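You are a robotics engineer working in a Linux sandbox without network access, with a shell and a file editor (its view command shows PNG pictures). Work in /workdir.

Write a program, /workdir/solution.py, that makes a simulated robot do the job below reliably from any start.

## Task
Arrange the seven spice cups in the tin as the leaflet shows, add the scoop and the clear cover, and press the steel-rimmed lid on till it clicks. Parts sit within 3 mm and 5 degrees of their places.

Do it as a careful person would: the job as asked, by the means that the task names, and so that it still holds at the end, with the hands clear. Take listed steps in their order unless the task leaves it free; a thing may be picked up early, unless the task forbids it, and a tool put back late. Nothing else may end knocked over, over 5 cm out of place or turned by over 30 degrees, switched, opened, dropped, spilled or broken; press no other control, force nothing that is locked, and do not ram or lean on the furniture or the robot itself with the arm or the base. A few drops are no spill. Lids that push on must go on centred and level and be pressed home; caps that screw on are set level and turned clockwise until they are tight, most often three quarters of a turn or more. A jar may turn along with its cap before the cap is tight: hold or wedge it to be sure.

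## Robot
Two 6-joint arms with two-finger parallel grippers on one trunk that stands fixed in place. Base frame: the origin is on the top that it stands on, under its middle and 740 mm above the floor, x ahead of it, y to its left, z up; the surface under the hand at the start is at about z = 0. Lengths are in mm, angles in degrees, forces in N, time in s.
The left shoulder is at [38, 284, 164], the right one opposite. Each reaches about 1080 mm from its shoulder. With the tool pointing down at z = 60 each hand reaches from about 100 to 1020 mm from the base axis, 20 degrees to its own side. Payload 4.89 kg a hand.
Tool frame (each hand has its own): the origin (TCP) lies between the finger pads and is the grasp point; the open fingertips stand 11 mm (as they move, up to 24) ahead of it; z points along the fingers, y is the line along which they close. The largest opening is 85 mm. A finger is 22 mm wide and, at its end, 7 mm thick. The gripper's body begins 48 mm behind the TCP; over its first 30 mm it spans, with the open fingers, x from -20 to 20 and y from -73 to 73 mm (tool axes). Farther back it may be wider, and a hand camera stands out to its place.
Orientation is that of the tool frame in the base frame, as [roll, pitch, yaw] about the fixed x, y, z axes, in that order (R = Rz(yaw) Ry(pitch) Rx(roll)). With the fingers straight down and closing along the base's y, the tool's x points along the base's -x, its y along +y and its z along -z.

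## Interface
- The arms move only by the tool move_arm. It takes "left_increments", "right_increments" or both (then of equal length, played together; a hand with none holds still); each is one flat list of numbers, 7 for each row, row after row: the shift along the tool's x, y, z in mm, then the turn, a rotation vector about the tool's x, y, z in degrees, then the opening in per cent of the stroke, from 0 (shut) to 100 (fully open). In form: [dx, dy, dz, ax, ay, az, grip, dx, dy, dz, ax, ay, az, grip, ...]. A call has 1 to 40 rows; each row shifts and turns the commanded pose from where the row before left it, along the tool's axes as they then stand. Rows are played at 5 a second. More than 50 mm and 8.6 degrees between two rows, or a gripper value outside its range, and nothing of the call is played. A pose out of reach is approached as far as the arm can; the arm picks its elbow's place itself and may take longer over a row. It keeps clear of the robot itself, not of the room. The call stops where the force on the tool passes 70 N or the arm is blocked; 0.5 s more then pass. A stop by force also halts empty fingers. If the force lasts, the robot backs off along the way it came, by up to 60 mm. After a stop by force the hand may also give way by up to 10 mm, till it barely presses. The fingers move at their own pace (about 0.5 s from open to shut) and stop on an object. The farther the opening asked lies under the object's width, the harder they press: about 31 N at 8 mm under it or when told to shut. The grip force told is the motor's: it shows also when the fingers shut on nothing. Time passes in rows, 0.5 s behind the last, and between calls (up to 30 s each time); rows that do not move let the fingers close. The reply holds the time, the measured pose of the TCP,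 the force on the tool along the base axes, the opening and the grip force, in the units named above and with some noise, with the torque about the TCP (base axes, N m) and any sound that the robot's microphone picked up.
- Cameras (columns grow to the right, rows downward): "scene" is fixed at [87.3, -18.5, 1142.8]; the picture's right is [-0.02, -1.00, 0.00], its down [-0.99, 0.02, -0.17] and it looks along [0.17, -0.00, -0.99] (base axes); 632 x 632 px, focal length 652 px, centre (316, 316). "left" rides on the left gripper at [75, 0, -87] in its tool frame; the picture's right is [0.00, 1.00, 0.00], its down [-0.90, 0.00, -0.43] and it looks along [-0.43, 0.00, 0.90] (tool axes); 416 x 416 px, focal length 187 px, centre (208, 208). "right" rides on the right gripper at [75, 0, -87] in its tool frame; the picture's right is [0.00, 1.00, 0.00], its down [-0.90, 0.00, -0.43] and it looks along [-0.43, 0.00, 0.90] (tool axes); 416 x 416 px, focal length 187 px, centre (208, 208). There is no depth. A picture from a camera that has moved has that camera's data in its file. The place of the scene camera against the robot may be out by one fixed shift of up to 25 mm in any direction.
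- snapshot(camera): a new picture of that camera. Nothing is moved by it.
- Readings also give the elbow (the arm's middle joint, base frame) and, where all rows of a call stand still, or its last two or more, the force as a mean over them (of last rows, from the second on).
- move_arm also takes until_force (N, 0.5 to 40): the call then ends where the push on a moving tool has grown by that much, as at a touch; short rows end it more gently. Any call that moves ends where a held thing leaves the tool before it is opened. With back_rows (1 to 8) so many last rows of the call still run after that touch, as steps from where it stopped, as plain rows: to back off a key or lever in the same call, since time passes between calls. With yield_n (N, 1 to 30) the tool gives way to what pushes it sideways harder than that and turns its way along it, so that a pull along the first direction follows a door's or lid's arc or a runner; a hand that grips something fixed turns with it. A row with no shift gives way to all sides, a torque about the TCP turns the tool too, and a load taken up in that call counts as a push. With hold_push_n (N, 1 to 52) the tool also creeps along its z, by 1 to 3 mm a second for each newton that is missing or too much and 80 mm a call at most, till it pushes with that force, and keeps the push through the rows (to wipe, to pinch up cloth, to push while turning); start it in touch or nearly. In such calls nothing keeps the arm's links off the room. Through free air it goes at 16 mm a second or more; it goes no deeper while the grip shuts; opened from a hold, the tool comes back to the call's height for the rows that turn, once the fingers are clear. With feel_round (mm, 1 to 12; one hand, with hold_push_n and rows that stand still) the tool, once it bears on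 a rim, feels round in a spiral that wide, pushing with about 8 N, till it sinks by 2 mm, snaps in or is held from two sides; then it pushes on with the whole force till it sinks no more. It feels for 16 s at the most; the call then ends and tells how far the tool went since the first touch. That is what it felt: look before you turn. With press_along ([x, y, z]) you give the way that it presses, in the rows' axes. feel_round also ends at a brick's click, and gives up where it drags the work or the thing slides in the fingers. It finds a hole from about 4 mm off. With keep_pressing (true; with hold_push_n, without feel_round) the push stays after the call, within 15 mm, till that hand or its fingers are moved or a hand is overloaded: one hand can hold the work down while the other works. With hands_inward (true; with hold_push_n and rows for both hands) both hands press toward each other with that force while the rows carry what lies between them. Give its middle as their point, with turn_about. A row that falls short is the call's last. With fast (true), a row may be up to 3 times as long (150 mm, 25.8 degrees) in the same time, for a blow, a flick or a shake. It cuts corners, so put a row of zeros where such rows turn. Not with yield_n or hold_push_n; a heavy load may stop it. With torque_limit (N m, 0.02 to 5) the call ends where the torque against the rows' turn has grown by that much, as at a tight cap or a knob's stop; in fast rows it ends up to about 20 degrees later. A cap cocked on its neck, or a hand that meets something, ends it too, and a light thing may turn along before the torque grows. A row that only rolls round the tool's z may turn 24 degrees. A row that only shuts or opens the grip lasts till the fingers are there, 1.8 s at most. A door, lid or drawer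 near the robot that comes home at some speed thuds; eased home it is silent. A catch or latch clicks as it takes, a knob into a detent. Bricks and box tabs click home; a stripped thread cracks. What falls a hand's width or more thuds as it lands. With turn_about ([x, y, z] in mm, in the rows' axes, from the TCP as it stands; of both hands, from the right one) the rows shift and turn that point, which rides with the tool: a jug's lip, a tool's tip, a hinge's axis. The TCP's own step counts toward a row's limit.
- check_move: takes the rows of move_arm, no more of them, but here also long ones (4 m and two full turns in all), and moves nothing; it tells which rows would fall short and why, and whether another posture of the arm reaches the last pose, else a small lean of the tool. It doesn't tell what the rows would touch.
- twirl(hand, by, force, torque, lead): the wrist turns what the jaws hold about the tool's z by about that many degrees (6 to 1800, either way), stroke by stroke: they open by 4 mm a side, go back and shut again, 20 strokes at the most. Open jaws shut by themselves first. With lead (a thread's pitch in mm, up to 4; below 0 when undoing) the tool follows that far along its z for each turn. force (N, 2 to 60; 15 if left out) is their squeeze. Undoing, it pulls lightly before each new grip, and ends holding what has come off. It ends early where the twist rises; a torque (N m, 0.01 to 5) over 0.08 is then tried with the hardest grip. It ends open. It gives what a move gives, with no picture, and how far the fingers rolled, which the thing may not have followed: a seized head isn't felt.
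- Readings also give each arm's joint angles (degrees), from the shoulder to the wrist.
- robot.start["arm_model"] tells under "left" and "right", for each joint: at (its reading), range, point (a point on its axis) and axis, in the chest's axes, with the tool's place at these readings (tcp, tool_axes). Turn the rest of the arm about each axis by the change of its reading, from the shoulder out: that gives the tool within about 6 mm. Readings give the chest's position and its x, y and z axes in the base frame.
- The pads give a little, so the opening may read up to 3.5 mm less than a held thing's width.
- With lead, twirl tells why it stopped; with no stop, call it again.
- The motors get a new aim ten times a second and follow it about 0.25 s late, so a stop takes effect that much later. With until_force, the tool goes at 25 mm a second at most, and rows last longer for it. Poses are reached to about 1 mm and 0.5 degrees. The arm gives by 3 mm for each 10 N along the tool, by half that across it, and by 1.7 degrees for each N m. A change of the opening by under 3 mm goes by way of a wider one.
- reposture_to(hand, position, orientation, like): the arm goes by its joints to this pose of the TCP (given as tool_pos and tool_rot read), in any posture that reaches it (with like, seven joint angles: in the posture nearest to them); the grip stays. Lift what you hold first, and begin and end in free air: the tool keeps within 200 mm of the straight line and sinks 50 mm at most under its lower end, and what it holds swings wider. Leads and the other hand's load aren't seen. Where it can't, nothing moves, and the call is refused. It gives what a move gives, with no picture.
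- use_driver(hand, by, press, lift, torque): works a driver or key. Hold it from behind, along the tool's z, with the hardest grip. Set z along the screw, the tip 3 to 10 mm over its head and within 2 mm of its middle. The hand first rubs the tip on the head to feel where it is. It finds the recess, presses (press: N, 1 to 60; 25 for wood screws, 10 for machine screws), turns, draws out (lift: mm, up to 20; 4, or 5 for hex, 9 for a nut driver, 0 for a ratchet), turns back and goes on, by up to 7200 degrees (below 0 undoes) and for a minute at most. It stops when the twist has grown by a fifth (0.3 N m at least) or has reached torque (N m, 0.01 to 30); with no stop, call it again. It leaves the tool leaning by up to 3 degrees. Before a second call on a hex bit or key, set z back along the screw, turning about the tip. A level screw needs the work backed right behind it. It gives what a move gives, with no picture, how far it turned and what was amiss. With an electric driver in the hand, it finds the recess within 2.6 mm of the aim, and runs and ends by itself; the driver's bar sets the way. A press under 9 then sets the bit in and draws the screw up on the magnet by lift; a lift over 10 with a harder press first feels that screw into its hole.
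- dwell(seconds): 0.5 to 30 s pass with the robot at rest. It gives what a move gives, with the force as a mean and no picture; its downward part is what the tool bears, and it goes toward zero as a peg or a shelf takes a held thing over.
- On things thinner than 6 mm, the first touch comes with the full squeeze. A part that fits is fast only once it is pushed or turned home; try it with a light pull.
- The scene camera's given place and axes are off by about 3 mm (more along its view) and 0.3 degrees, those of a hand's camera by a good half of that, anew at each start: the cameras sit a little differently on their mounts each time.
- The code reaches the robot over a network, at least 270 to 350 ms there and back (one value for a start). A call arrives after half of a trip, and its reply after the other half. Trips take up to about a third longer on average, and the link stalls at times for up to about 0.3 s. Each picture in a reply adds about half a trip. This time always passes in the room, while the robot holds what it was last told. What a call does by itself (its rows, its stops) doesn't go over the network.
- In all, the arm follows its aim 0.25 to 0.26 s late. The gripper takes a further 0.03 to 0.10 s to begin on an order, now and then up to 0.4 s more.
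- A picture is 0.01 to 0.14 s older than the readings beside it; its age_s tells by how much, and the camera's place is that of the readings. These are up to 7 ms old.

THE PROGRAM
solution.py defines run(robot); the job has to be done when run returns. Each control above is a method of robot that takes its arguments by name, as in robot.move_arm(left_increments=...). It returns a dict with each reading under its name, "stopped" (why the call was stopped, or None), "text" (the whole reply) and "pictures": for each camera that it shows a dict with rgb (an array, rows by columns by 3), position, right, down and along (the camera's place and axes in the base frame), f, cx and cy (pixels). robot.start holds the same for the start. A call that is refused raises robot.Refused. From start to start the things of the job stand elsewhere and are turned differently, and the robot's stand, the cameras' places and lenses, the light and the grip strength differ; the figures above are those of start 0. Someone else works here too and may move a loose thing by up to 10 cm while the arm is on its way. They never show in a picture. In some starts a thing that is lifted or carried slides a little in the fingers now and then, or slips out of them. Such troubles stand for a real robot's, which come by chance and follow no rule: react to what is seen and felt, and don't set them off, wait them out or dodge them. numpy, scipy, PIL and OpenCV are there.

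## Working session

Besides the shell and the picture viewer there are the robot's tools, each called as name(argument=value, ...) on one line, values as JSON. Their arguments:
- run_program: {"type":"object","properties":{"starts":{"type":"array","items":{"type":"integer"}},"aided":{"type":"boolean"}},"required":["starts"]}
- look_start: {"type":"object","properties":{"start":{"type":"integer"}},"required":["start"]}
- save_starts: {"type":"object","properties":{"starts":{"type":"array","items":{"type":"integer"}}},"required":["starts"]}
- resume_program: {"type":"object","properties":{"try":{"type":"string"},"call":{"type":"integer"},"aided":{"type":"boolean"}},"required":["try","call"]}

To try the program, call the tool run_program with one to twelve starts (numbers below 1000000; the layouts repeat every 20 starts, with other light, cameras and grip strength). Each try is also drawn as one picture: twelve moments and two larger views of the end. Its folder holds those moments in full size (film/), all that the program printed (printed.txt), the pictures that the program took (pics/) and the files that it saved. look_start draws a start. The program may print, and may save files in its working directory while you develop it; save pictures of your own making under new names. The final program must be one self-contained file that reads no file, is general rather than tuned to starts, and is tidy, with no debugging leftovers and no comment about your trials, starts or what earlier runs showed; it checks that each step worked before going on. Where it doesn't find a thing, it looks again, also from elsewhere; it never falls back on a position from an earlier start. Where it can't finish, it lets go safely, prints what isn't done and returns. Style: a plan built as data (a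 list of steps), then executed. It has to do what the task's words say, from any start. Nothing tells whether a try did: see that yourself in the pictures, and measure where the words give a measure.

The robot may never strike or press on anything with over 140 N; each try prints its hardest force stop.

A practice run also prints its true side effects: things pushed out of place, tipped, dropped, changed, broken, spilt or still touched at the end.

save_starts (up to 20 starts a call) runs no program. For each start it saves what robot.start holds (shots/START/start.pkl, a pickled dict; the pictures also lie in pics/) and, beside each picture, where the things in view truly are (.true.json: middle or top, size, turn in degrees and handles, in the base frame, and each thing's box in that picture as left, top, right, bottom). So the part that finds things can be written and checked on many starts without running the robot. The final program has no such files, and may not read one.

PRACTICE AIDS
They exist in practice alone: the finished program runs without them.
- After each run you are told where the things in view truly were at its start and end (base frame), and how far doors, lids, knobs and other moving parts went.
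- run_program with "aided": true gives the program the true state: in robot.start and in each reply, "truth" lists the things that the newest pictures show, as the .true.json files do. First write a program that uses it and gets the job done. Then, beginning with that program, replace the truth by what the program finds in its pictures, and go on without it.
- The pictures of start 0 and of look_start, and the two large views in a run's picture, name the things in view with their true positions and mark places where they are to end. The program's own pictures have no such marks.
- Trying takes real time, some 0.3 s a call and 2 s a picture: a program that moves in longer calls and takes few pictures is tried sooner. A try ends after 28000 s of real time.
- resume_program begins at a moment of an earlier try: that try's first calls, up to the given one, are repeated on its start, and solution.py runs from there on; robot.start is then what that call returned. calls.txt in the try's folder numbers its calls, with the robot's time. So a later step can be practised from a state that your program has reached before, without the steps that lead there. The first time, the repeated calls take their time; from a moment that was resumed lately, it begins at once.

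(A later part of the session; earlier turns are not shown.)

```bash
cd /workdir/dev; cat src/e_job.py
```

```text
# ---------------------------------------------------------------- the job

TABLE_MIDDLE, TABLE_HALF = (330.0, 0.0), (300.0, 520.0)
SURVEY_Z = 260.0
SURVEYS = [     # x, y and yaw of the right hand; the second tour sees everything from elsewhere
    [(450, -330, 0), (470, -330, -150), (480, -80, 160), (480, 130, 180), (460, 330, 180), (380, 330, 50),
     (230, 330, 30), (180, 150, 20), (370, 80, 0), (230, -60, 0), (300, -240, 0)],
    [(400, -420, -90), (400, -200, -90), (400, 20, -90), (400, 230, -90), (400, 330, -100), (200, 300, -90),
     (200, 80, -90), (230, -130, -90)],
]
CALIBRATION = [(-120.0, 150.0), (-30.0, 115.0), (60.0, 150.0), (150.0, 115.0)]    # twist and height over the tin
INSPECTION = [(-135.0, 150.0), (-45.0, 150.0), (45.0, 150.0), (135.0, 150.0)]
STATION_GAPS = (65.0, 25.0)     # of the fingertips over a part, where the hand looks at it on its way down
LOOK_ROUND = 130.0      # a part is sought this far round its last place
CARRY_FOOT = 88.0       # clears the tin even if the load slides in the fingers
STEEPEST = 65.0         # lean of the hand; a fallen part that is raised so far rights itself
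CUP_SPACING = 59.5
NUDGE_REACH = 14.35     # from a cup's middle to the TCP, when the side of the shut fingers meets its wall
FINE, FAIR, ALLOWED = (1.6, 3.0), (2.3, 3.5), (3.0, 5.0)    # mm and degrees off a part's place
TRIES = 14


class Hold(NamedTuple):
    """One way to hold a part."""
    part: str
    grip: Grip
    turn: float
    lean: float

    @property
    def depth(self):
        return self.grip.under + self.grip.past

    @property
    def rise(self):
        """The height of the TCP over the foot of the upright part."""
        return self.pose(Place(np.zeros(3)), 0.0).p[2]

    @property
    def overhang(self):
        """How much of the part the camera has to see behind the TCP."""
        if self.part != "scoop":
            return 12.0
        return self.grip.out + HANDLE_SPAN[0] if self.turn else HANDLE_SPAN[1] - self.grip.out

    def pose(self, place, heading):
        yaw = heading + self.turn
        lean = self.lean - np.degrees(np.arctan2(place.up[:2] @ unit(yaw), place.up[2]))
        pinch = place.above(SHAPES[self.part].height - self.grip.under) + at(self.grip.out * unit(heading), 0.0)
        return Pose(pinch, yaw, max(lean, -STEEPEST)).backed(TIP - self.grip.past)

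    def place(self, pose):
        heading, pinch = pose.yaw - self.turn, pose.backed(self.grip.past - TIP).p
        return Place(pinch - at(self.grip.out * unit(heading), SHAPES[self.part].height - self.grip.under), heading)


class Job:
    def __init__(self, robot):
        self.robot = robot
        self.arms = {side: Arm(robot, side) for side in ("left", "right")}
        self.arm, self.acquainted = self.arms["right"], False
        self.seen, self.lost = {}, set(SHAPES)      # the last place of each part; parts that are not there now
        self.homes = {}                             # where the round parts were first taken from
        self.phase = 0.0                            # the turn of the arrangement in the tin
        self.measured = False                       # the tin and its contents, by this arm and since the last touch
        self.load = None                            # the hold in use and the pose at which it was taken
        self.closed = []                            # cover and lid, once they are on
        self.failed_picks = []
        self.tries, self.corrections = Counter(), Counter()

    # ---- following the plan

    def execute(self):
        """Works at the first step that is not done, until all are or one has used up its tries."""
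        while steps := self.remaining():
            step = steps[0]
            if self.tries[step.part] == TRIES:
                return
            self.tries[step.part] += 1
            try:
                self.perform(step)
            except (Setback, self.robot.Refused) as trouble:
                print(f"{step.part}: {trouble}")
                self.recover()

    def remaining(self):
        return [step for step in PLAN if not self.is_done(step)]

    def is_done(self, step):
        """A part that is hard to correct, or has been corrected already, is given more of the task's tolerance."""
        part = step.part
        if SHAPES[part] in (COVER, LID):
            return part in self.closed
        if self.closed:
            return True
        if part in self.lost or not self.in_tin(part) or self.is_astray(step):
            return False
        hard = part == "scoop" or part == "salt" and self.in_tin("scoop")
        return np.all(self.error(step) <= (FINE, FINE, FAIR, FAIR, ALLOWED)[min(4, self.corrections[part] + 2 * hard)])

    def is_astray(self, step):
        """Whether a part has fallen over, or lies in or on the tin so that it has to be taken away first."""
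        part, shape = step.part, SHAPES[step.part]
        if part in self.lost or part in self.closed:
            return False
        if shape in (COVER, LID):
            return apart(self.seen[part].foot, self.seen["tin"].foot) < TIN.reach + shape.reach - 5.0
        place = self.seen[part]
        misplaced = abs(place.foot[2] - step.floor) > 6.0 or self.error(step)[0] > (45.0 if shape is CUP else 8.0)
        return place.tilt > 0.0 or self.in_tin(part) and misplaced

    def goal(self, step):
        xy = self.seen["tin"].foot[:2] + step.distance * unit(self.phase + step.direction)
        return Place(at(xy, step.floor), self.phase + step.headings[0])

    def error(self, step):
        """How far a part is from its place, in mm and degrees."""
        place, goal = self.seen[step.part], self.goal(step)
        return np.array([apart(place.foot, goal.foot), abs(wrap(place.heading - goal.heading)) * (step.part == "scoop")])

    def in_tin(self, part):
        return part in self.seen and apart(self.seen[part].foot, self.seen["tin"].foot) < TIN.reach

    def perform(self, step):
        """Does the next thing that a step needs."""
        part = step.part
        if not self.acquainted:
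            self.get_acquainted()
        if part in self.lost:
            self.search(part)
        if strays := [other for other in PLAN if self.is_astray(other)]:
            self.set_aside(max(strays, key=lambda other: self.seen[other.part].foot[2]))
        elif "tin" in self.lost:
            self.search("tin")
        elif not self.measured:
            self.inspect()
        elif part in ("salt", "scoop") and self.in_tin("scoop"):
            self.corrections["scoop"] += part == "scoop"
            self.set_aside(next(other for other in PLAN if other.part == "scoop"))
        elif SHAPES[part] is CUP and self.in_tin(part):
            self.nudge(step)
        else:
            self.bring(step)

    def bring(self, step):
        """Takes a part to its place in the tin and checks it there."""
        part = step.part
        choice = self.choose(part, [step.grip], self.goal(step), self.phase + np.array(step.headings), measure=True)
        if choice is None and part == "scoop":
            return self.set_aside(step)
        if choice is None:
            raise Setback("neither hand can bring it to the tin")
        hold, pick_heading, set_heading = choice
        self.pick(hold, pick_heading)
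        target = hold.pose(self.clear_of_cups(step), set_heading)
        self.carry(hold, target)
        self.seat(hold, self.last_look(hold, target))
        clicked = any(self.arm.press(force) for force in step.presses)
        self.let_go()
        if step.presses and not clicked:
            raise Setback("no click was heard")
        if SHAPES[part] in (COVER, LID):
            self.closed.append(part)
        else:
            self.inspect()

    def set_aside(self, step):
        """Stands a part upright outside the tin, where one of about its size stood."""
        part, tilted = step.part, self.seen[step.part].tilt > 0.0
        if part == "scoop":
            grips = [BOWL, BOWL_FOOT] if tilted else [BOWL_TOP, HANDLE] if self.in_tin(part) else [BOWL]
        else:
            grips = [BODY] if tilted and SHAPES[part] is CUP else [step.grip]

        def cost(foot):
            return (min(self.cost_over(arm, foot) for arm in self.arms.values())
                    + 10.0 * max(0.0, SHAPES[part].reach + 45.0 + 40.0 * tilted - self.room(part, foot)))

        spots = [foot for name, foot in self.homes.items() if abs(SHAPES[name].reach - SHAPES[part].reach) < 10.0
                 and apart(foot, self.seen["tin"].foot) > TIN.reach]
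        if not spots:
            raise Setback(f"there is no free spot for the {part}")
        goal = Place(min(spots, key=cost))
        choice = self.choose(part, grips, goal, (0.0,) if part == "scoop" and not tilted else ANY_WAY, measure=False)
        if choice is None:
            raise Setback(f"neither hand can take the {part}")
        hold, pick_heading, set_heading = choice
        self.pick(hold, pick_heading)
        self.carry(hold, hold.pose(goal, set_heading))
        self.arm.feel([hold.pose(goal, set_heading).shifted(z=z) for z in (30.0, -8.0)])
        self.let_go()
        if tilted:
            self.lost.add(part)

    def recover(self):
        """Puts back what the hand holds and takes the hand up."""
        self.measured = False
        for go_back in (True, False):
            try:
                if self.load:
                    self.put_back(go_back)
                self.arm.rise(TRAVEL_Z)
                return
            except Setback as trouble:
                print(f"while letting go: {trouble}")

    def put_back(self, go_back):
        hold, origin = self.load
        if go_back and self.holds(hold):
            self.carry(hold, origin)
        if self.holds(hold):
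            self.arm.feel([self.arm.pose._replace(p=at(self.arm.aim, hold.rise - 6.0))])
        self.lost.add(hold.part)
        self.let_go()

    # ---- choosing the arm and the hold

    def use(self, arm):
        for other in self.arms.values():
            if other is not arm:
                other.park()
        self.measured &= arm is self.arm
        self.arm = arm
        arm.unpark()

    def cost_over(self, arm, foot):
        return arm.strain(Pose(foot, arm.relaxed_yaw(foot))) + 40.0 * (arm is not self.arm)

    def room(self, part, xy):
        """The distance from a point to the nearest other part; inside the tin or a cup, to its wall."""
        gaps = {name: apart(xy, place.foot) - SHAPES[name].reach for name, place in self.seen.items() if name != part}
        return min(abs(gap) if SHAPES[name] in (TIN, CUP) else gap for name, gap in gaps.items())

    def cost_of(self, arm, hold, pose):
        """The arm's strain at a pose, and the lack of room for its fingers and, when it leans, for its body."""
        fingers = [pose.p + side * (hold.grip.opening + 15.0) * pose.rot[:, 1] for side in (-0.5, 0.5)]
        body = [pose.backed(distance).p for distance in (70.0, 140.0) if abs(pose.lean) > 35.0]
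        return arm.strain(pose) + 6.0 * (max(0.0, 35.0 - min(self.room(hold.part, p) for p in fingers))
                                         + sum(max(0.0, 70.0 - self.room(hold.part, p)) for p in body))

    def options(self, arm, part, grips, goal, set_headings):
        """All ways for an arm to move a part, as (cost, hold, heading to take it at, heading to set it at), best first."""
        place, options = self.seen[part], []
        headings = [place.heading] if part == "scoop" and not place.tilt else bearing(place.up) + np.arange(0.0, 360.0, 10.0)
        for hold in (Hold(part, grip, turn, lean) for grip in grips for turn in grip.turns for lean in grip.leans):
            set_cost, set_heading = min((self.cost_of(arm, hold, hold.pose(goal, heading)), heading) for heading in set_headings)
            for heading in headings:
                pose = hold.pose(place, heading)
                failures = sum(failed == hold and abs(wrap(yaw - pose.yaw)) < 25.0 for failed, yaw in self.failed_picks)
                if failures < 3 and abs(pose.lean) < 40.0:
                    cost = (set_cost + self.cost_of(arm, hold, pose) + 12.0 * abs(pose.lean) + 100.0 * failures
                            + 1500.0 * abs(pose.rot[:, 1] @ place.up) + 40.0 * (arm is not self.arm))
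                    options.append((cost, hold, heading, set_heading))
        return sorted((option for option in options if option[0] < 3000.0), key=lambda option: option[0])

    def choose(self, part, grips, goal, set_headings, measure):
        """Readies the arm best placed to move a part, and gives the best way that it can do, if any."""
        ranked = [(options, arm) for arm in self.arms.values()
                  if (options := self.options(arm, part, grips, goal, set_headings))]
        for options, arm in sorted(ranked, key=lambda entry: entry[0][0][0]):
            self.use(arm)
            if measure and not self.measured:
                self.inspect()
            for _, hold, pick_heading, set_heading in options[:40]:
                grasp = hold.pose(self.seen[part], pick_heading)
                poses = self.station(hold, grasp, STATION_GAPS[0]), grasp, hold.pose(goal, set_heading)
                if all(arm.can_follow(arm.route(pose.shifted(z=-3.0))) for pose in poses):
                    return hold, pick_heading, set_heading
        return None

    # ---- finding and measuring

    def tour(self, stations):
        self.use(self.arms["right"])
        return self.views_from([Pose(at((x, y), SURVEY_Z), yaw) for x, y, yaw in stations])

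    def views_from(self, poses):
        views, self.arm.opening = [], 0.0
        for pose in poses:
            if self.arm.can_follow(self.arm.route(pose)):
                self.arm.follow(self.arm.route(pose))
                views.append(self.arm.look())
        return views

    def note(self, found):
        """Takes sightings in; what lies in the tin moves with it."""
        if "tin" in found and "tin" in self.seen:
            shift = at(found["tin"].foot - self.seen["tin"].foot, 0.0)
            for part in [part for part in self.seen if self.in_tin(part)]:
                self.seen[part] = self.seen[part]._replace(foot=self.seen[part].foot + shift)
        self.seen.update(found)
        self.lost -= set(found)

    def get_acquainted(self):
        """Looks over the table, finds the tin, calibrates the camera on it and then finds the rest."""
        views = []
        for stations in SURVEYS:
            views += self.tour(stations)
            self.note(recognise(["tin"], views, TABLE_MIDDLE, TABLE_HALF))
            if "tin" not in self.lost:
                break
        else:
            raise Setback("the tin was not found")
        self.calibrate()
        for view in views:
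            view.remount(self.arm.mount)
        for parts in (list(SPICES), ["scoop"], ["cover"], ["lid"]):
            self.note(recognise(parts, views, TABLE_MIDDLE, TABLE_HALF))
        self.acquainted = True

    def cups_besides(self, part):
        return [self.seen[spice].foot for spice in SPICES if spice != part and spice not in self.lost]

    def spot(self, part, views, half=LOOK_ROUND):
        """Seeks a part round its last place; tells how far from there it is, which is endless if it is not seen."""
        foot = self.seen[part].foot
        near_tin = apart(foot, self.seen["tin"].foot) < TIN.reach + 30.0
        self.lost.add(part)
        found = recognise([part], views, foot, half, (GROUND, *SHAPES[part].perches * near_tin), self.cups_besides(part))
        self.note(found)
        return apart(foot, found[part].foot) if found else np.inf

    def shows_tin_unmoved(self, view):
        place, share = fit_rims([view], TIN, self.seen["tin"])
        return share > 0.45 and apart(place.foot, self.seen["tin"].foot) < (4.0 if self.arm.calibrated else 8.0)

    def search(self, part):
        """Looks for a part from high over its last place, then over the whole table."""
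        if part in self.seen:
            foot = self.seen[part].foot
            self.use(min(self.arms.values(), key=lambda arm: self.cost_over(arm, foot)))
            over = np.minimum(foot[:2], (BACK - 30.0, np.inf))
            if views := self.views_from([self.arm.pose_over(over, 230.0, twist) for twist in (-100.0, 0.0, 100.0)]):
                self.spot(part, views, 180.0)
                if part != "tin" and (part in self.lost or not stands_level(views, SHAPES[part], self.seen[part])):
                    self.seek_askew(part, views, foot)
        views = []
        for stations in reversed(SURVEYS):
            if part in self.lost:
                views += self.tour(stations)
                self.note(recognise([part], views, TABLE_MIDDLE, TABLE_HALF, taken=self.cups_besides(part)))
        if part in self.lost:
            raise Setback(f"the {part} was not found")

    def seek_askew(self, part, views, last):
        """Looks at a part that may have fallen over from all sides, first round its last place, then round the best guess."""
        shape, place = SHAPES[part], Place(last)
        for half in (170.0, 30.0):
            poses = [self.arm.pose_over(place.foot, 175.0, twist) for twist, _ in INSPECTION]
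            poses = [pose.shifted(-60.0 * unit(pose.yaw)) for pose in poses]
            views = views + self.views_from([pose._replace(lean=25.0) for pose in poses if self.arm.strain(pose) < 200.0])
            place, score = recognise_askew(shape, views, place.foot, half, self.cups_besides(part))
        if score < 0.3:
            self.seen[part] = Place(last)
            self.lost.add(part)
        elif not shape.bottom:
            self.note({part: fit_rims(views, shape, place, askew=True)[0]})
        else:
            self.note({part: place})
            if place.tilt < 15.0 and self.spot(part, views, 15.0) == np.inf:
                self.note({part: place})

    def circle_tin(self, stations):
        """Views of the tin from stations round it, begun anew if it is moved meanwhile."""
        arm = self.arm
        arm.opening = 0.0
        for _ in range(4):
            poses = [arm.pose_over(self.seen["tin"].foot, z, twist) for twist, z in stations]
            views = []
            for pose in poses if wrap(arm.pose.yaw - arm.relaxed_yaw(arm.aim)) < 0.0 else poses[::-1]:
                arm.travel(pose)
                views.append(arm.look())
                if not self.shows_tin_unmoved(views[-1]) and self.spot("tin", views[-1:]) > 14.0:
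                    break
            else:
                return views
            if "tin" in self.lost:
                break
        raise Setback("the tin is not where it was")

    def calibrate(self):
        mount, share = fit_mount(self.circle_tin(CALIBRATION), self.seen["tin"])
        if share < 0.3:
            raise Setback(f"the {self.arm.side} camera's views of the tin do not agree")
        self.arm.mount, self.arm.calibrated = mount, True

    def inspect(self):
        """Measures the tin and, while it is open, the parts in it."""
        if not self.arm.calibrated:
            self.calibrate()
        views = self.circle_tin(INSPECTION)
        place, share = fit_rims(views, TIN, self.seen["tin"])
        if share < 0.3:
            raise Setback("the views of the tin do not agree")
        tin = at(place.foot, 0.0)
        self.note({"tin": Place(tin)})
        for group, floors in ((SPICES, (4.0,)), (["scoop"], SCOOP.perches)):
            parts = [part for part in group if self.in_tin(part)]
            if parts and not self.closed:
                self.lost.update(parts)
                self.note(recognise(parts, views, tin, 70.0, floors))
        turns = [wrap(bearing(self.seen[step.part].foot - tin) - step.direction - self.phase) for step in PLAN
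                 if SHAPES[step.part] is CUP and step.distance and self.in_tin(step.part) and step.part not in self.lost]
        if turns and abs(np.median(turns)) > 2.2 / np.sqrt(len(turns)):
            self.phase += np.median(turns)
        self.measured = True

    # ---- handling

    def holds(self, hold):
        return abs(self.arm.width - hold.grip.width) < 2.5

    def station(self, hold, grasp, gap):
        """A pose over a grasp from which the fingers do not hide the part."""
        stand_off = max(0.0, hold.overhang + 20.0 - 0.6 * gap)
        pose = grasp.shifted(stand_off * unit(grasp.yaw), hold.depth + gap)
        over_wall = abs(apart(pose.p, self.seen["tin"].foot) - TIN.reach) < 45.0
        return pose.at_least(TIN.height + TIP + 8.0) if over_wall else pose

    def approach(self, hold, heading):
        """Goes down toward a part and, if it stands level, measures it on the way; gives the pose to grip it at."""
        arm, part = self.arm, hold.part

        def grasp():
            place = self.seen[part]
            return hold.pose(place, place.heading if part == "scoop" and not place.tilt else heading)

        arm.travel(self.station(hold, grasp(), STATION_GAPS[0]))
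        if self.seen[part].tilt > 0.0:
            return grasp()
        views = [arm.look()]
        if self.measured and self.in_tin(part) and self.shows_tin_unmoved(views[0]):
            return grasp()
        if self.spot(part, views) > 15.0:
            raise Setback("it is not where it was")
        lower = self.station(hold, grasp(), STATION_GAPS[1])
        if arm.can_follow([lower]):
            if arm.feel([lower], step=5.0):
                raise Setback("something is in the hand's way")
            views.append(arm.look())
            if self.spot(part, views[1:]) > 4.0:
                raise Setback("it is not where it was")
            self.note({part: fit_rims(views, SHAPES[part], self.seen[part])[0]})
        return grasp()

    def pick(self, hold, heading):
        arm, part = self.arm, hold.part
        opening = arm.opening = min(hold.grip.opening, hold.grip.release + 3.0) if self.in_tin(part) else hold.grip.opening
        self.failed_picks.append((hold, heading + hold.turn))
        grasp = self.approach(hold, heading)
        ready = grasp.backed(hold.depth + 4.0)
        if arm.feel([ready.at_least(arm.aim[2]), ready, grasp]) and arm.pos[2] > grasp.p[2] + 0.3 * hold.depth:
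            self.lost.add(part)
            raise Setback("the fingers met something on the way down")
        arm.grip(0.0)
        if not self.holds(hold):
            arm.grip(opening)
            self.lost.add(part)
            raise Setback("the fingers did not close on it")
        self.failed_picks.pop()
        self.load = hold, grasp
        if part != "scoop":
            self.homes.setdefault(part, self.seen[part].foot)

    def carry(self, hold, target):
        """Takes the load to over a target, round other parts where that is not much farther."""
        arm, height, reach = self.arm, CARRY_FOOT + hold.rise, SHAPES[hold.part].reach
        arm.rise(height + reach * abs(np.sin(np.radians(arm.pose.lean - hold.lean))))
        arc = arm.swing(arm.pose, target.at_least(height), 12)
        aside = unit(bearing(target.p - arm.aim) + 90.0) * np.sin(np.linspace(0.0, np.pi, 13)[1:, None])

        def cost(poses):
            feet = [hold.place(pose).foot for pose in (arm.pose, *poses)]
            return sum(apart(a, b) * (1.0 + 4.0 * (self.room(hold.part, b) < reach + 10.0)
                                      + 0.5 * max(0.0, b[0] + reach - BACK)) for a, b in zip(feet, feet[1:]))

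        ways = [[pose.shifted(bulge * side) for pose, side in zip(arc, aside)] for bulge in range(-120, 121, 30)]
        way = next((way for way in sorted(ways, key=cost) if arm.can_follow(way)), None)
        if way is None:
            raise Setback("there is no way to carry it")
        arm.follow(way)
        if not self.holds(hold):
            raise Setback("it is no longer in the fingers")

    def clear_of_cups(self, step):
        """A step's place, shifted a little away from the walls of cups that crowd it."""
        foot = self.goal(step).foot
        if step.part == "scoop":
            foot = foot + at(0.5 * (self.seen["salt"].foot - self.seen["tin"].foot)[:2], 0.0)
        if SHAPES[step.part] is CUP:
            others = [self.seen[spice].foot for spice in SPICES if spice != step.part and self.in_tin(spice)]
            for _ in range(2):
                foot = foot + sum(at(0.5 * max(0.0, CUP_SPACING - apart(foot, other)) * unit(bearing(foot - other)), 0.0)
                                  for other in others)
        return Place(foot)

    def last_look(self, hold, target):
        """Checks over the tin that it has not moved or, where the load hides it, how the load sits in the fingers."""
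        view, shape = self.arm.look(), SHAPES[hold.part]
        if shape in (CUP, SCOOP):
            if not self.shows_tin_unmoved(view):
                raise Setback("the tin is not where it was")
            return target
        expected = hold.place(self.arm.pose._replace(p=self.arm.pos)).foot
        place, share = max((fit_rims([view], shape, Place(expected - slide * UP)) for slide in (0.0, 4.0, 8.0)),
                           key=lambda fit: fit[1])
        if share < 0.3:
            raise Setback("it does not sit level in the fingers")
        return target._replace(p=target.p + expected - place.foot)

    def seat(self, hold, target):
        """Lowers the load till it touches; if it is caught on an edge, tries a little to each side."""
        lowest, highest = hold.grip.seating
        for offset in (np.zeros(2), *(1.8 * unit(np.array([0.0, 180.0, 90.0, 270.0])))):
            pose = target.shifted(offset)
            stops = [pose.shifted(z=z) for z in (52.0, 32.0, 16.0, lowest + 10.0, lowest) if pose.p[2] + z < self.arm.aim[2] - 2.0]
            if not self.arm.feel([pose.at_least(self.arm.aim[2] - 1.0), *stops], force=3.0, step=2.5) and lowest < 0.0:
                raise Setback("it met nothing where it should stand")
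            if self.arm.pos[2] < pose.p[2] + highest:
                return
            self.arm.follow([self.arm.pose.shifted(z=8.0)], 4.0)
        raise Setback("it is caught above its place")

    def let_go(self):
        """Eases the squeeze before opening, so that the fingers do not spring apart."""
        hold, _ = self.load
        self.arm.grip(hold.grip.width - 1.5)
        self.arm.grip(hold.grip.release)
        self.seen[hold.part], self.load, self.measured = hold.place(self.arm.pose), None, False
        self.arm.rise(TRAVEL_Z)

    def nudge(self, step):
        """Pushes a cup to its place from inside, with the fingers shut."""
        arm, cup, goal = self.arm, self.seen[step.part].foot, self.goal(step).foot
        way, z = bearing(goal - cup), step.floor + CUP.height + TIP - 10.0
        start = min((Pose(at(cup, z), yaw) for yaw in (way, way + 180.0)), key=arm.strain)
        end = start._replace(p=at(goal[:2] + NUDGE_REACH * unit(way), z))
        self.corrections[step.part] += 1
        arm.opening = 0.0
        arm.travel(start.at_least(TIN.height + TIP + 15.0))
        if arm.feel([start.shifted(z=20.0), start]):
            raise Setback("the fingers met something on the way down")
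        arm.feel([end.shifted(-6.0 * unit(way)), end], force=3.0, step=1.5)
        arm.follow([arm.pose.shifted(-10.0 * unit(way))], 4.0)
        arm.rise(TRAVEL_Z)
        self.seen[step.part] = Place(goal)
        self.inspect()


def run(robot):
    job = Job(robot)
    job.execute()
    try:
        job.arm.rise(SURVEY_Z)
    except Setback as trouble:
        print(f"while taking the hand away: {trouble}")
    left = [step.part for step in job.remaining()]
    print("Not done: " + ", ".join(left) if left else "The tin is filled and its lid has clicked home.")
```

```bash
cd /workdir/dev; cat tail.py x_drops.py build.sh ev.sh rep.py; cat ins.py ask2.py pics.py; ls /workdir /workdir/runs | head -80
```

```text
# ======== development tail
import pickle as _pk, sys as _sys, time as _time
np.set_printoptions(suppress=True,precision=1,linewidth=200)
_LOG=open('log.txt','w'); _S=dict(n=0,truth={},t0=_time.process_time())
_TN={'tin':'round spice tin','scoop':'spice scoop','cover':'clear inner cover','lid':'steel-rimmed lid',**{s:s+' cup' for s in SPICES}}
def _log(*a): print(*a,file=_LOG,flush=True)
def _true(part):
    t=_S['truth'].get(_TN[part])
    if not t: return None
    c=np.r_[t['centre'][:2],t['foot_top_z'][0]]
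    if part=='scoop': c[:2]-=12*unit(t['yaw'])
    return c
def _wrap(cls,name,after=None,before=None):
    f=getattr(cls,name)
    def g(self,*a,**k):
        if before: before(self,*a,**k)
        r=f(self,*a,**k)
        if after: after(self,r,*a,**k)
        return r
    setattr(cls,name,g)
def _moved(arm,ok,rows,**opt):
    r=arm.reply; ex=[f'{k}={r[k]}' for k in r if k not in arm.robot.start and 'joints allow' not in k and 'stop' not in k and 'mean' not in k]
    _log('  m',r['clock'],arm.side[0],len(rows),{k:v for k,v in opt.items() if k!='press_along'} or '',arm.pos,round(bearing(arm.rot[:,1])-90,1),'w',arm.width,'F',r[arm.side+'_ft_force'],(r['stopped'] or '')[:130].replace('the force on the tool changed by as much as was asked; the commanded pose now lies on the row','TOUCH'),*ex)
_wrap(Arm,'play',_moved)
def _look(arm):
    r=arm.robot.snapshot(camera=arm.side); pic=r['pictures'][arm.side]; p=dict(pic); f=_sys._getframe(1); tag=[]
    while f:
        if f.f_code.co_name not in('g','run','execute','perform','_run') and f.f_globals is globals(): tag.append(f.f_code.co_name)
        f=f.f_back
    p.update(tag=' '.join(tag[:2]+[_S.get('part','')]),side=arm.side,pos=arm.pos,rot=arm.rot,width=arm.width,mount=arm.mount,clock=arm.reply['clock'],truth={t['name']:t for t in r.get('truth',[])})
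    for n,t in p['truth'].items():
        o=_S['truth'].get(n)
        if o and 'cloth' not in n and (np.abs(np.subtract(o['centre'],t['centre'])).max()>1.5 or abs(o.get('tilt',0)-t.get('tilt',0))>1): _log('    T',n,t['centre'],t.get('yaw'),t.get('tilt'))
    _S['truth'].update(p['truth']); p['rgb']=cv2.imencode('.png',p['rgb'])[1].tobytes()
    with open(f"pics{_S['n']//80}.pk",'ab') as fh: _pk.dump(p,fh)
    _log('  pic',_S['n'],p['tag']); _S['n']+=1
    return View(pic,arm.width,arm.mount)
Arm.look=_look
_wrap(Arm,'can_follow',lambda arm,ok,poses: ok or _log('  cannot',arm.side,poses[-1]))
def _noted(job,r,found):
    for k,v in found.items():
        t=_true(k); _log('    see',k,v.foot,v.heading if k=='scoop' else f'tilt {v.tilt:.0f} {bearing(v.up):.0f}' if v.tilt else '','' if t is None else f'err {v.foot-t}')
_wrap(Job,'note',_noted)
def _perf(job,step): _S['part']=step.part; _log('STEP',step.part,job.tries[step.part])
_wrap(Job,'perform',before=_perf)
_wrap(Job,'set_aside',before=lambda job,step: (print('aside',step.part),_log('ASIDE',step.part,job.seen[step.part])))
_wrap(Job,'choose',lambda job,r,*a,**k: _log('  choice',job.arm.side,r and np.array([r[0].grip.out,r[0].turn,r[0].lean,r[1],r[2]])))
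_wrap(Job,'calibrate',lambda job,r: _log('  mount',job.arm.side,job.arm.mount.round(2).tolist()))
_wrap(Job,'last_look',lambda job,r,hold,target: _log('  target',r.p,'shift',r.p-target.p))
_wrap(Job,'seat',lambda job,r,hold,target: _log('  seated',hold.part,job.arm.pos-target.p))
_wrap(Job,'nudge',before=lambda job,step: (print('nudge',step.part,job.error(step)[0].round(1)),_log('NUDGE',step.part)))
_wrap(Job,'recover',before=lambda job: _log('SETBACK',_sys.exc_info()[1]))
def _insp(job,r):
    _log('  ERR',round(job.phase,1),*[f"{s.part[:4]} {(job.seen[s.part].foot-job.goal(s).foot)}"+(f' {job.error(s)[1]}' if s.part=='scoop' else '')+('LOST' if s.part in job.lost else '') for s in PLAN[:8] if job.in_tin(s.part)])
_wrap(Job,'inspect',_insp)
_fit=fit_rims
def fit_rims(views,shape,foot,askew=False):
    r=_fit(views,shape,foot,askew)
    if r[1]<.3 and not askew: _log('    low share',shape.reach,round(r[1],2),len(views))
    return r
_rec=recognise; _mis=spice_misfits; _circ=EdgeMap.circles
def recognise(parts,views,centre,half,floors=(GROUND,),taken=()):
    _S['c']=[]; r=_rec(parts,views,centre,half,floors,taken); out=[]
    for k in parts:
        if k not in r: out.append(f'{k} MISSING'); continue
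        s=max([s for s,xy in _S['c'] if apart(xy,r[k].foot)<6]+[0]); o=f'{k[:4]} {s:.2f}'
        if k in SPICES:
            m=_mis(views,r[k]); i=list(SPICES).index(k); o+=f' {m[i]:.1f}/{np.delete(m,i).min():.1f}'
        if k=='scoop': o+=f" h{EdgeMap(views,r[k].foot,45,r[k].foot[2]+15.3,.7).handle(r[k].foot)[0]:.2f}"
        out.append(o)
    rest=max([s for s,xy in _S['c'] if all(apart(xy,v.foot)>=6 for v in r.values())]+[0])
    _log('    rec',len(views),' | '.join(out),f'rest {rest:.2f}'); return r
def _c(self,shape,count): r=_circ(self,shape,count); _S.setdefault('c',[]).extend(r); return r
EdgeMap.circles=_c
_ask=recognise_askew
def recognise_askew(shape,views,centre,half,taken):
    t0=_time.process_time(); p,s=_ask(shape,views,centre,half,taken)
    near=min((t for t in _S['truth'].values()),key=lambda t:np.linalg.norm(p.above(shape.height/2)-t['centre']))
    _log('    askew',len(views),half,f'score {s:.2f} tilt {p.tilt:.0f} {bearing(p.up):.0f}',p.foot,'|',near['name'],p.above(shape.height/2)-near['centre'],near.get('tilt'),f'{_time.process_time()-t0:.0f}s'); return p,s
_run=run
def run(robot):
    try: _run(robot)
    finally: _log('END cpu',_time.process_time()-_S['t0'])

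# ======== test: let things fall on the way, and go on with the real program
_rng=None; _drops=Counter(); _P=dict(cup=.4,scoop=.9,cover=.35,lid=.5)
_carry=Job.carry
def _dropping(job,hold,target):
    global _rng
    if _rng is None: _rng=np.random.default_rng(int(abs(job.robot.start['right_tool_pos'][0]*977+job.robot.start['left_tool_pos'][1]*131)))
    part=hold.part; arm=job.arm
    if _sys._getframe(1).f_code.co_name!='bring' or _drops[part]: return _carry(job,hold,target)
    _drops[part]=1
    if _rng.random()>_P.get(part,_P['cup']): return _carry(job,hold,target)
    f=arm.follow
    def follow(poses,step=45.):
        if len(poses)!=12: return f(poses,step)
        way=[arm.pose]+poses; togo=_rng.uniform(15,120) if SHAPES[part] is CUP else _rng.uniform(20,200)
        L=np.cumsum([0]+[apart(hold.place(a).foot,hold.place(b).foot) for a,b in zip(way,way[1:])]); s=max(1,L[-1]-togo); k=int(np.searchsorted(L,s)); u=(s-L[k-1])/(L[k]-L[k-1])
        mid=Pose(way[k-1].p+u*(way[k].p-way[k-1].p),way[k-1].yaw+u*wrap(way[k].yaw-way[k-1].yaw),way[k].lean)
        f(way[1:k]+[mid]); arm.grip(hold.grip.opening+5); arm.grip(0.); _log('DROP',part,round(togo)); print('DROP',part)
    arm.follow=follow
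    try: return _carry(job,hold,target)
    finally: del arm.follow
Job.carry=_dropping
#!/bin/bash
cd /workdir/dev; cat src/[a-e]_*.py > final.py
if [ "$1" = final ]; then cp final.py ../solution.py; else cat final.py tail.py $1 > ../solution.py; fi
python3 -m pyflakes final.py 2>/dev/null; python3 -m py_compile ../solution.py && wc -l final.py
#!/bin/bash
# events after drops
grep -E "^(DROP|ASIDE|SETBACK|    askew|  choice|    T |  cannot)" /workdir/runs/$1/log.txt | awk '/^DROP/{p=1} p' | sed 's/Place(foot=array(//; s/, heading=np.float64//; s/up=array//' | cut -c1-${2:-150}
def rep(fn,*pairs):
    s=open('/workdir/dev/'+fn).read()
    for a,b in zip(pairs[::2],pairs[1::2]):
        assert s.count(a)==1,(s.count(a),a)
        s=s.replace(a,b)
    open('/workdir/dev/'+fn,'w').write(s)
import pickle,sys
sys.path.insert(0,"/workdir/dev")
for f in ('a_head','b_parts','c_vision'): exec(open(f'/workdir/dev/src/{f}.py').read())
np.set_printoptions(suppress=True,precision=2,linewidth=200)
TN={'tin':'round spice tin','scoop':'spice scoop','cover':'clear inner cover','lid':'steel-rimmed lid',**{s:s+' cup' for s in SPICES}}
def tr(T,n):
    t=T[TN[n]]; c=np.r_[t['centre'][:2],t['foot_top_z'][0]]
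    if n=='scoop': c[:2]-=12*unit(t['yaw'])
    return c
def cases(starts=(2,4,5,6,8,9,10,11,13,14,17,20)):
    for s in starts:
        for s,i,P,T in pickle.load(open(f'/tmp/insp{s}.pk','rb')):
            for p in P: p['rgb']=cv2.imdecode(np.frombuffer(p['rgb'],np.uint8),1)
            yield s,i,[View(p,p['width'],p['mount']) for p in P],T
def picks():
    for s,i,n,Q,T in pickle.load(open('/tmp/picks.pk','rb')):
        yield s,i,n,[View(dict(p,rgb=cv2.imdecode(np.frombuffer(p['rgb'],np.uint8),1)),p['width'],p['mount']) for p in Q],T
def drops():
    for s,i,n,Q,T in pickle.load(open('/tmp/drops.pk','rb')):
        yield s,i,n,[View(dict(p,rgb=cv2.imdecode(np.frombuffer(p['rgb'],np.uint8),1)),p['width'],p['mount']) for p in Q],T
exec(open('/workdir/dev/ins.py').read())
import time
par=int(sys.argv[1]); kinds=sys.argv[2]
for k,(s,i,n,V,T) in enumerate(drops()):
    sh=SHAPES[n]; t=T[TN[n]]; c=np.array(t['centre'])
    if k%2!=par or {CUP:'c',SCOOP:'s'}.get(sh,'l') not in kinds: continue
    taken=[np.array(T[TN[m]]['centre'])-21*UP for m in SPICES if m!=n and TN[m] in T] if sh.bottom else []
    centre=np.mean([v.origin for v in V],0)
    t0=time.time(); p,sc=recognise_askew(sh,V,centre,180,taken); cen=p.above(sh.height/2); d=np.linalg.norm(cen-c)
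    bad=abs(d-(12 if sh is SCOOP else 0))>6
    if bad or sh is SCOOP: print(k,n[:5],'t',t['tilt'],'|',round(p.tilt),(cen-c).round(1),round(sc,2),'off',round(apart(c,centre)),'BAD' if bad else '',f'{time.time()-t0:.0f}s',flush=True)
    else: print(f'{k}:{round(p.tilt)-t["tilt"]}/{sc:.2f}',end=' ',file=sys.stderr)
import pickle,glob,sys,numpy as np,cv2
sys.path.insert(0,'/workdir/dev')
from mont import mont
def rundir(run):
    run=str(run)
    if '/' in run: return run
    a,_,b=run.partition('.')
    return glob.glob(f'/workdir/runs/{int(a):03d}_start{b or "*"}')[0]
def load(run):
    out=[]
    for fn in sorted(glob.glob(rundir(run)+'/pics*.pk')):
        with open(fn,'rb') as f:
            while True:
                try: p=pickle.load(f)
                except Exception: break
                if isinstance(p['rgb'],bytes): p['rgb']=cv2.imdecode(np.frombuffer(p['rgb'],np.uint8),1)
                out.append(p)
    return out
if __name__=='__main__':
    P=load(sys.argv[1]); idx=eval(sys.argv[2]); h=int(sys.argv[5]) if len(sys.argv)>5 else 416
    mont([cv2.putText(P[i]['rgb'][:h].copy(),f"{i} {P[i]['tag']}",(3,12),0,.45,(255,255,0),1) for i in idx],int(sys.argv[3]),'/workdir/dev/m.png',float(sys.argv[4]))
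/workdir:
__pycache__
dev
pics
runs
shots
solution.py
start0

/workdir/runs:
002_start1
003_start0
004_start0
005_start0
006_start0
007_start0
008_start0
009_start0
010_start0
011_start0
012_start0
013_start1
013_start2
013_start3
013_start4
013_start5
013_start6
014_start10
014_start11
014_start12
014_start13
014_start14
014_start15
014_start16
014_start17
014_start18
014_start7
014_start8
014_start9
015_start14
015_start19
015_start2
015_start20
015_start22
015_start25
015_start27
015_start34
016_start0
017_start16
017_start17
018_start16
019_start0
019_start16
020_start10
020_start11
020_start13
020_start14
020_start17
020_start2
020_start20
020_start4
020_start5
020_start6
020_start8
020_start9
021_start20
022_start20
023_start0
024_start0
025_start0
025_start1
025_start10
025_start11
025_start12
025_start13
025_start15
025_start18
025_start3
025_start5
025_start7
```

```bash
cd /workdir/dev; for s in 027_start5 027_start8 027_start3; do echo == $s; ./ev.sh $s | cut -c1-220 | head -70; done
```

```text
== 027_start5
DROP cumin 113
SETBACK it is no longer in the fingers
    T cumin cup [369.0, 168.0, 32.0] 36.0 27
    askew 7 170.0 score 0.51 tilt 26 -89 [367.9 175.8  12.5] | cumin cup [-1.  -1.5 -0.7] 27 37s
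    askew 11 30.0 score 0.50 tilt 26 -89 [368.2 176.2  13.4] | cumin cup [-0.6 -1.1  0.2] 27 17s
ASIDE cumin [368.2, 176.2,  13.4]), heading=-49.89966923082631, ([ 0. , -0.4,  0.9]))
  choice left [  0.  180.  -15.  -88.9 120. ]
    T cumin cup [452.0, 224.0, 25.0] -113.0 0
  choice left [ 26.4 -90.    0.   80.   50. ]
    T cumin cup [324.0, 70.0, 107.0] -145.0 0
    T cumin cup [324.0, 71.0, 25.0] -145.0 0
  choice right [ 26.4  90.    0.  260.  -10. ]
    T fennel cup [376.0, 101.0, 108.0] 176.0 1
    T fennel cup [376.0, 102.0, 25.0] 176.0 0
  choice right [ 26.4  90.    0.  330.  -70. ]
    T chilli cup [427.0, 70.0, 108.0] -49.0 0
    T chilli cup [428.0, 69.0, 25.0] -49.0 0
  choice left [  26.4   90.     0.   280.  -130. ]
DROP mustard seed 110
SETBACK it is no longer in the fingers
    T mustard seed cup [517.0, 182.0, 28.0] -173.0 165
    askew 6 170.0 score 0.45 tilt 14 -19 [511.3 184.9   6.5] | mustard seed cup [-1.   1.2 -1.1] 165 26s
    askew 8 30.0 score 0.45 tilt 15 -20 [510.9 184.7   6.4] | mustard seed cup [-1.1  0.9 -1.3] 165 12s
ASIDE mustard seed [510.9, 184.7,   6.4]), heading=-174.22023583958278, ([ 0.2, -0.1,  1. ]))
  choice left [  0. 180.   0. 250. 180.]
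SETBACK the fingers met something on the way down
    askew 5 170.0 score 0.46 tilt 100 54 [557.  324.6  72. ] | mustard seed cup [ 52.2 159.3  40.4] 165 24s
    askew 7 30.0 score 0.42 tilt 106 57 [559.  325.4  73.2] | mustard seed cup [ 53.1 160.3  39.5] 165 15s
ASIDE mustard seed [559. , 325.4,  73.2]), heading=134.06180348839575, ([ 0.5,  0.8, -0.3]))
  choice left [  0.  180.  -90.   56.8 270. ]
SETBACK the fingers met something on the way down
    askew 5 170.0 score 0.46 tilt 33 147 [586.6 244.   46.8] | mustard seed cup [59.9 68.2 36.3] 165 27s
    askew 7 30.0 score 0.45 tilt 32 151 [588.3 244.1  46.1] | mustard seed cup [61.4 67.6 35.8] 165 12s
ASIDE mustard seed [588.3, 244.1,  46.1]), heading=-27.683342965041582, ([-0.5,  0.3,  0.8]))
  choice left [  0.  180.  -30.  150.9 270. ]
SETBACK the fingers met something on the way down
    askew 5 170.0 score 0.45 tilt 12 -33 [513.  185.1   6. ] | mustard seed cup [-0.3  0.7 -1.5] 165 25s
    askew 7 30.0 score 0.47 tilt 14 -13 [511.4 183.    5.6] | mustard seed cup [-0.8 -0.2 -2. ] 165 10s
ASIDE mustard seed [511.4, 183. ,   5.6]), heading=-145.84706115540706, ([ 0.2, -0.1,  1. ]))
  choice left [  0.  180.    0.   86.8 180. ]
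SETBACK the fingers met something on the way down
    askew 5 170.0 score 0.47 tilt 110 53 [562.6 329.6  73.4] | spice tin leaflet [-64.5 150.3 -66.9] 0 23s
    askew 7 30.0 score 0.42 tilt 103 55 [559.  324.8  73.1] | mustard seed cup [ 53.7 159.6  40.6] 165 13s
ASIDE mustard seed [559. , 324.8,  73.1]), heading=-1.2459220339622799, ([ 0.6,  0.8, -0.2]))
  choice left [  0.  180.  -90.   55.2 270. ]
SETBACK the fingers met something on the way down
    askew 5 170.0 score 0.46 tilt 44 138 [588.4 243.5  48.8] | mustard seed cup [60.5 71.2 35.9] 165 22s
    askew 7 30.0 score 0.45 tilt 35 145 [588.9 244.7  48.1] | mustard seed cup [62.2 69.6 37.4] 165 12s
ASIDE mustard seed [588.9, 244.7,  48.1]), heading=-90.20723784203854, ([-0.5,  0.3,  0.8]))
  choice left [  0.  180.  -15.  144.6 240. ]
SETBACK the fingers met something on the way down
    askew 5 170.0 score 0.48 tilt 13 -17 [511.7 182.9   5.6] | mustard seed cup [-0.9 -0.4 -1.9] 165 22s
    askew 7 30.0 score 0.46 tilt 12 -22 [512.5 183.6   6.1] | mustard seed cup [-0.4 -0.1 -1.4] 165 12s
ASIDE mustard seed [512.5, 183.6,   6.1]), heading=-76.59201480103368, ([ 0.2, -0.1,  1. ]))
  choice left [  0.  180.    0.  247.9 180. ]
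SETBACK the fingers met something on the way down
    askew 5 170.0 score 0.46 tilt 103 50 [563.2 329.2  71.4] | spice tin leaflet [-64.7 148.9 -66.4] 0 23s
    askew 7 30.0 score 0.42 tilt 107 51 [563.1 328.5  72.7] | spice tin leaflet [-65.4 148.3 -66.3] 0 11s
ASIDE mustard seed [563.1, 328.5,  72.7]), heading=6.380073404794548, ([ 0.6,  0.7, -0.3]))
  choice left [  0.  180.  -90.   51.5 270. ]
SETBACK the fingers met something on the way down
    askew 5 170.0 score 0.46 tilt 60 134 [747.3 153.5  91.7] | spice tin leaflet [ 93.5 -29.5 -30.9] 0 24s
    askew 5 30.0 score 0.49 tilt 63 136 [761.5 141.   80.9] | spice tin leaflet [106.9 -42.1 -42.6] 0 8s
ASIDE mustard seed [761.5, 141. ,  80.9]), heading=41.337665052591284, ([-0.6,  0.6,  0.5]))
  choice left [  0.  180.  -60.  136.3 270. ]
SETBACK stopped in row 16 (left hand): the force on the tool passed its limit at 79 N (the readings are from after the stop)
ASIDE mustard seed [761.5, 141. ,  80.9]), heading=41.337665052591284, ([-0.6,  0.6,  0.5]))
  choice left [  0.  180.  -45.  136.3 270. ]
SETBACK stopped in row 8 (left hand): the force on the tool passed its limit at 83 N (the readings are from after the stop)
ASIDE mustard seed [761.5, 141. ,  80.9]), heading=41.337665052591284, ([-0.6,  0.6,  0.5]))
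== 027_start8
DROP fennel 16
SETBACK it is no longer in the fingers
    T salt cup [408.0, -52.0, 25.0] 88.0 0
    T fennel cup [409.0, 11.0, 25.0] 21.0 0
    T salt cup [408.0, -48.0, 25.0] 88.0 0
  choice right [ 26.4  90.    0.  330.  -70. ]
DROP chilli 32
SETBACK it is no longer in the fingers
    T chilli cup [460.0, -19.0, 25.0] 31.0 0
  choice right [  26.4   90.     0.   270.  -130. ]
DROP mustard seed 91
SETBACK it is no longer in the fingers
    T mustard seed cup [461.0, -24.0, 68.0] 70.0 33
    askew 6 170.0 score 0.56 tilt 36 -65 [455.6 -13.6  49.8] | mustard seed cup [-0.1 -0.7 -1.2] 33 27s
    askew 9 30.0 score 0.55 tilt 35 -65 [455.9 -13.9  49.8] | mustard seed cup [-0.1 -0.7 -0.9] 33 13s
ASIDE mustard seed [455.9, -13.9,  49.8]), heading=-149.66817351752232, ([ 0.2, -0.5,  0.8]))
  choice right [  0.  180.  -30.  -65.1  90. ]
SETBACK the fingers did not close on it
    T round spice tin [404.0, -51.0, 36.0] -92.0 0
    T salt cup [403.0, -52.0, 25.0] 88.0 0
    T mustard seed cup [457.0, -21.0, 68.0] 73.0 25
    T chilli cup [458.0, -23.0, 25.0] 36.0 0
    T fennel cup [402.0, 9.0, 25.0] 21.0 0
    T cumin cup [351.0, -22.0, 25.0] -3.0 0
    T sesame cup [351.0, -82.0, 25.0] 50.0 0
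    askew 6 170.0 score 0.58 tilt 26 -54 [452.1 -14.3  48.3] | mustard seed cup [ 0.6 -0.7 -0.8] 25 27s
    askew 9 30.0 score 0.56 tilt 24 -56 [453.  -15.   48.6] | mustard seed cup [ 0.9 -1.2 -0.3] 25 11s
ASIDE mustard seed [453. , -15. ,  48.6]), heading=123.72459424525489, ([ 0.2, -0.3,  0.9]))
  choice right [  0.  180.  -15.  -55.9 300. ]
    T round spice tin [421.0, -51.0, 36.0] -96.0 0
    T salt cup [420.0, -52.0, 25.0] 82.0 0
    T mustard seed cup [449.0, 212.0, 25.0] 67.0 0
    T chilli cup [478.0, -30.0, 25.0] 21.0 0
    T fennel cup [425.0, 9.0, 25.0] 14.0 0
    T cumin cup [370.0, -18.0, 25.0] -10.0 0
    T sesame cup [366.0, -77.0, 25.0] 45.0 0
SETBACK the tin is not where it was
SETBACK the tin was not found
SETBACK the tin was not found
SETBACK the tin was not found
SETBACK the tin was not found
SETBACK the tin was not found
SETBACK the tin was not found
SETBACK the tin was not found
SETBACK the tin was not found
SETBACK the tin was not found
SETBACK the tin was not found
== 027_start3
DROP salt 31
SETBACK it is no longer in the fingers
    T salt cup [436.0, 30.0, 25.0] 61.0 0
    T salt cup [438.0, -3.0, 25.0] 62.0 0
  choice right [ 26.4 -90.    0.  250.  110. ]
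    T sesame cup [387.0, -31.0, 109.0] -53.0 0
    T sesame cup [386.0, -31.0, 25.0] -54.0 0
  choice right [ 26.4 -90.    0.  140.   50. ]
DROP cumin 98
SETBACK it is no longer in the fingers
    T cumin cup [422.0, 122.0, 33.0] 37.0 8
    askew 6 170.0 score 0.48 tilt 4 -92 [422.4 123.4  12.8] | cumin cup [0.4 0.  0.7] 8 26s
    askew 9 30.0 score 0.48 tilt 7 -82 [422.6 123.7  13.5] | cumin cup [ 0.9 -0.7  1.4] 8 14s
  choice right [ 26.4 -90.    0.  140.   50. ]
    T cumin cup [389.0, 29.0, 112.0] -55.0 5
    T cumin cup [387.0, 28.0, 25.0] -54.0 0
  choice right [ 26.4  90.    0.  320.  -10. ]
    T fennel cup [439.0, 60.0, 107.0] -30.0 0
    T fennel cup [439.0, 58.0, 25.0] -30.0 0
  choice right [ 26.4  90.    0.  330.  -70. ]
    T chilli cup [491.0, 30.0, 108.0] 53.0 0
    T chilli cup [489.0, 28.0, 25.0] 52.0 0
  choice left [  26.4   90.     0.   280.  -130. ]
DROP mustard seed 70
SETBACK it is no longer in the fingers
    T mustard seed cup [472.0, 33.0, 67.0] 52.0 0
ASIDE mustard seed [471.5,  33.6,  45.4]), heading=0.0, ([0., 0., 1.]))
  choice left [ 26.4  90.    0.  250.  270. ]
    T mustard seed cup [360.0, 354.0, 25.0] 76.0 0
  choice left [  26.4   90.     0.   280.  -130. ]
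    T mustard seed cup [490.0, -31.0, 109.0] 25.0 0
    T mustard seed cup [489.0, -32.0, 25.0] 24.0 0
  choice left [  26.4   90.     0.   260.  -166.5]
DROP turmeric 101
SETBACK it is no longer in the fingers
    T turmeric cup [382.0, -3.0, 67.0] -14.0 0
ASIDE turmeric [381.1,  -2.7,  46.3]), heading=0.0, ([0., 0., 1.]))
  choice left [ 26.4  90.    0.  280.  240. ]
    T turmeric cup [402.0, 184.0, 25.0] -52.0 0
  choice left [  26.4   90.     0.   250.  -166.5]
    T turmeric cup [437.0, -62.0, 109.0] -106.0 1
    T round spice tin [436.0, -3.0, 36.0] -174.0 0
    T salt cup [437.0, -4.0, 25.0] 62.0 0
    T turmeric cup [437.0, -62.0, 25.0] -108.0 0
    T mustard seed cup [488.0, -34.0, 25.0] 24.0 0
    T chilli cup [488.0, 27.0, 25.0] 53.0 0
    T sesame cup [384.0, -33.0, 25.0] -55.0 0
    T cumin cup [384.0, 27.0, 25.0] -54.0 0
    T fennel cup [436.0, 56.0, 25.0] -31.0 0
    T turmeric cup [435.0, -64.0, 25.0] -108.0 0
  choice left [ 22.   0.   0.  42. -90.]
DROP scoop 169
SETBACK it is no longer in the fingers
    T spice scoop [384.0, 84.0, 8.0] 17.0 0
  choice left [ 22.    0.    0.   17.5 -90. ]
SETBACK the fingers met something on the way down
  choice left [ 22. 180.   0.  18. -90.]
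SETBACK the fingers met something on the way down
  choice left [ 22.   0.   0.  18. -90.]
SETBACK the fingers met something on the way down
  choice left [ 22.  180.    0.   17.5 -90. ]
SETBACK the fingers met something on the way down
  choice left [ 22.   0.   0.  18. -90.]
SETBACK the fingers met something on the way down
  choice left [ 22. 180.   0.  18. -90.]
SETBACK the fingers met something on the way down
```

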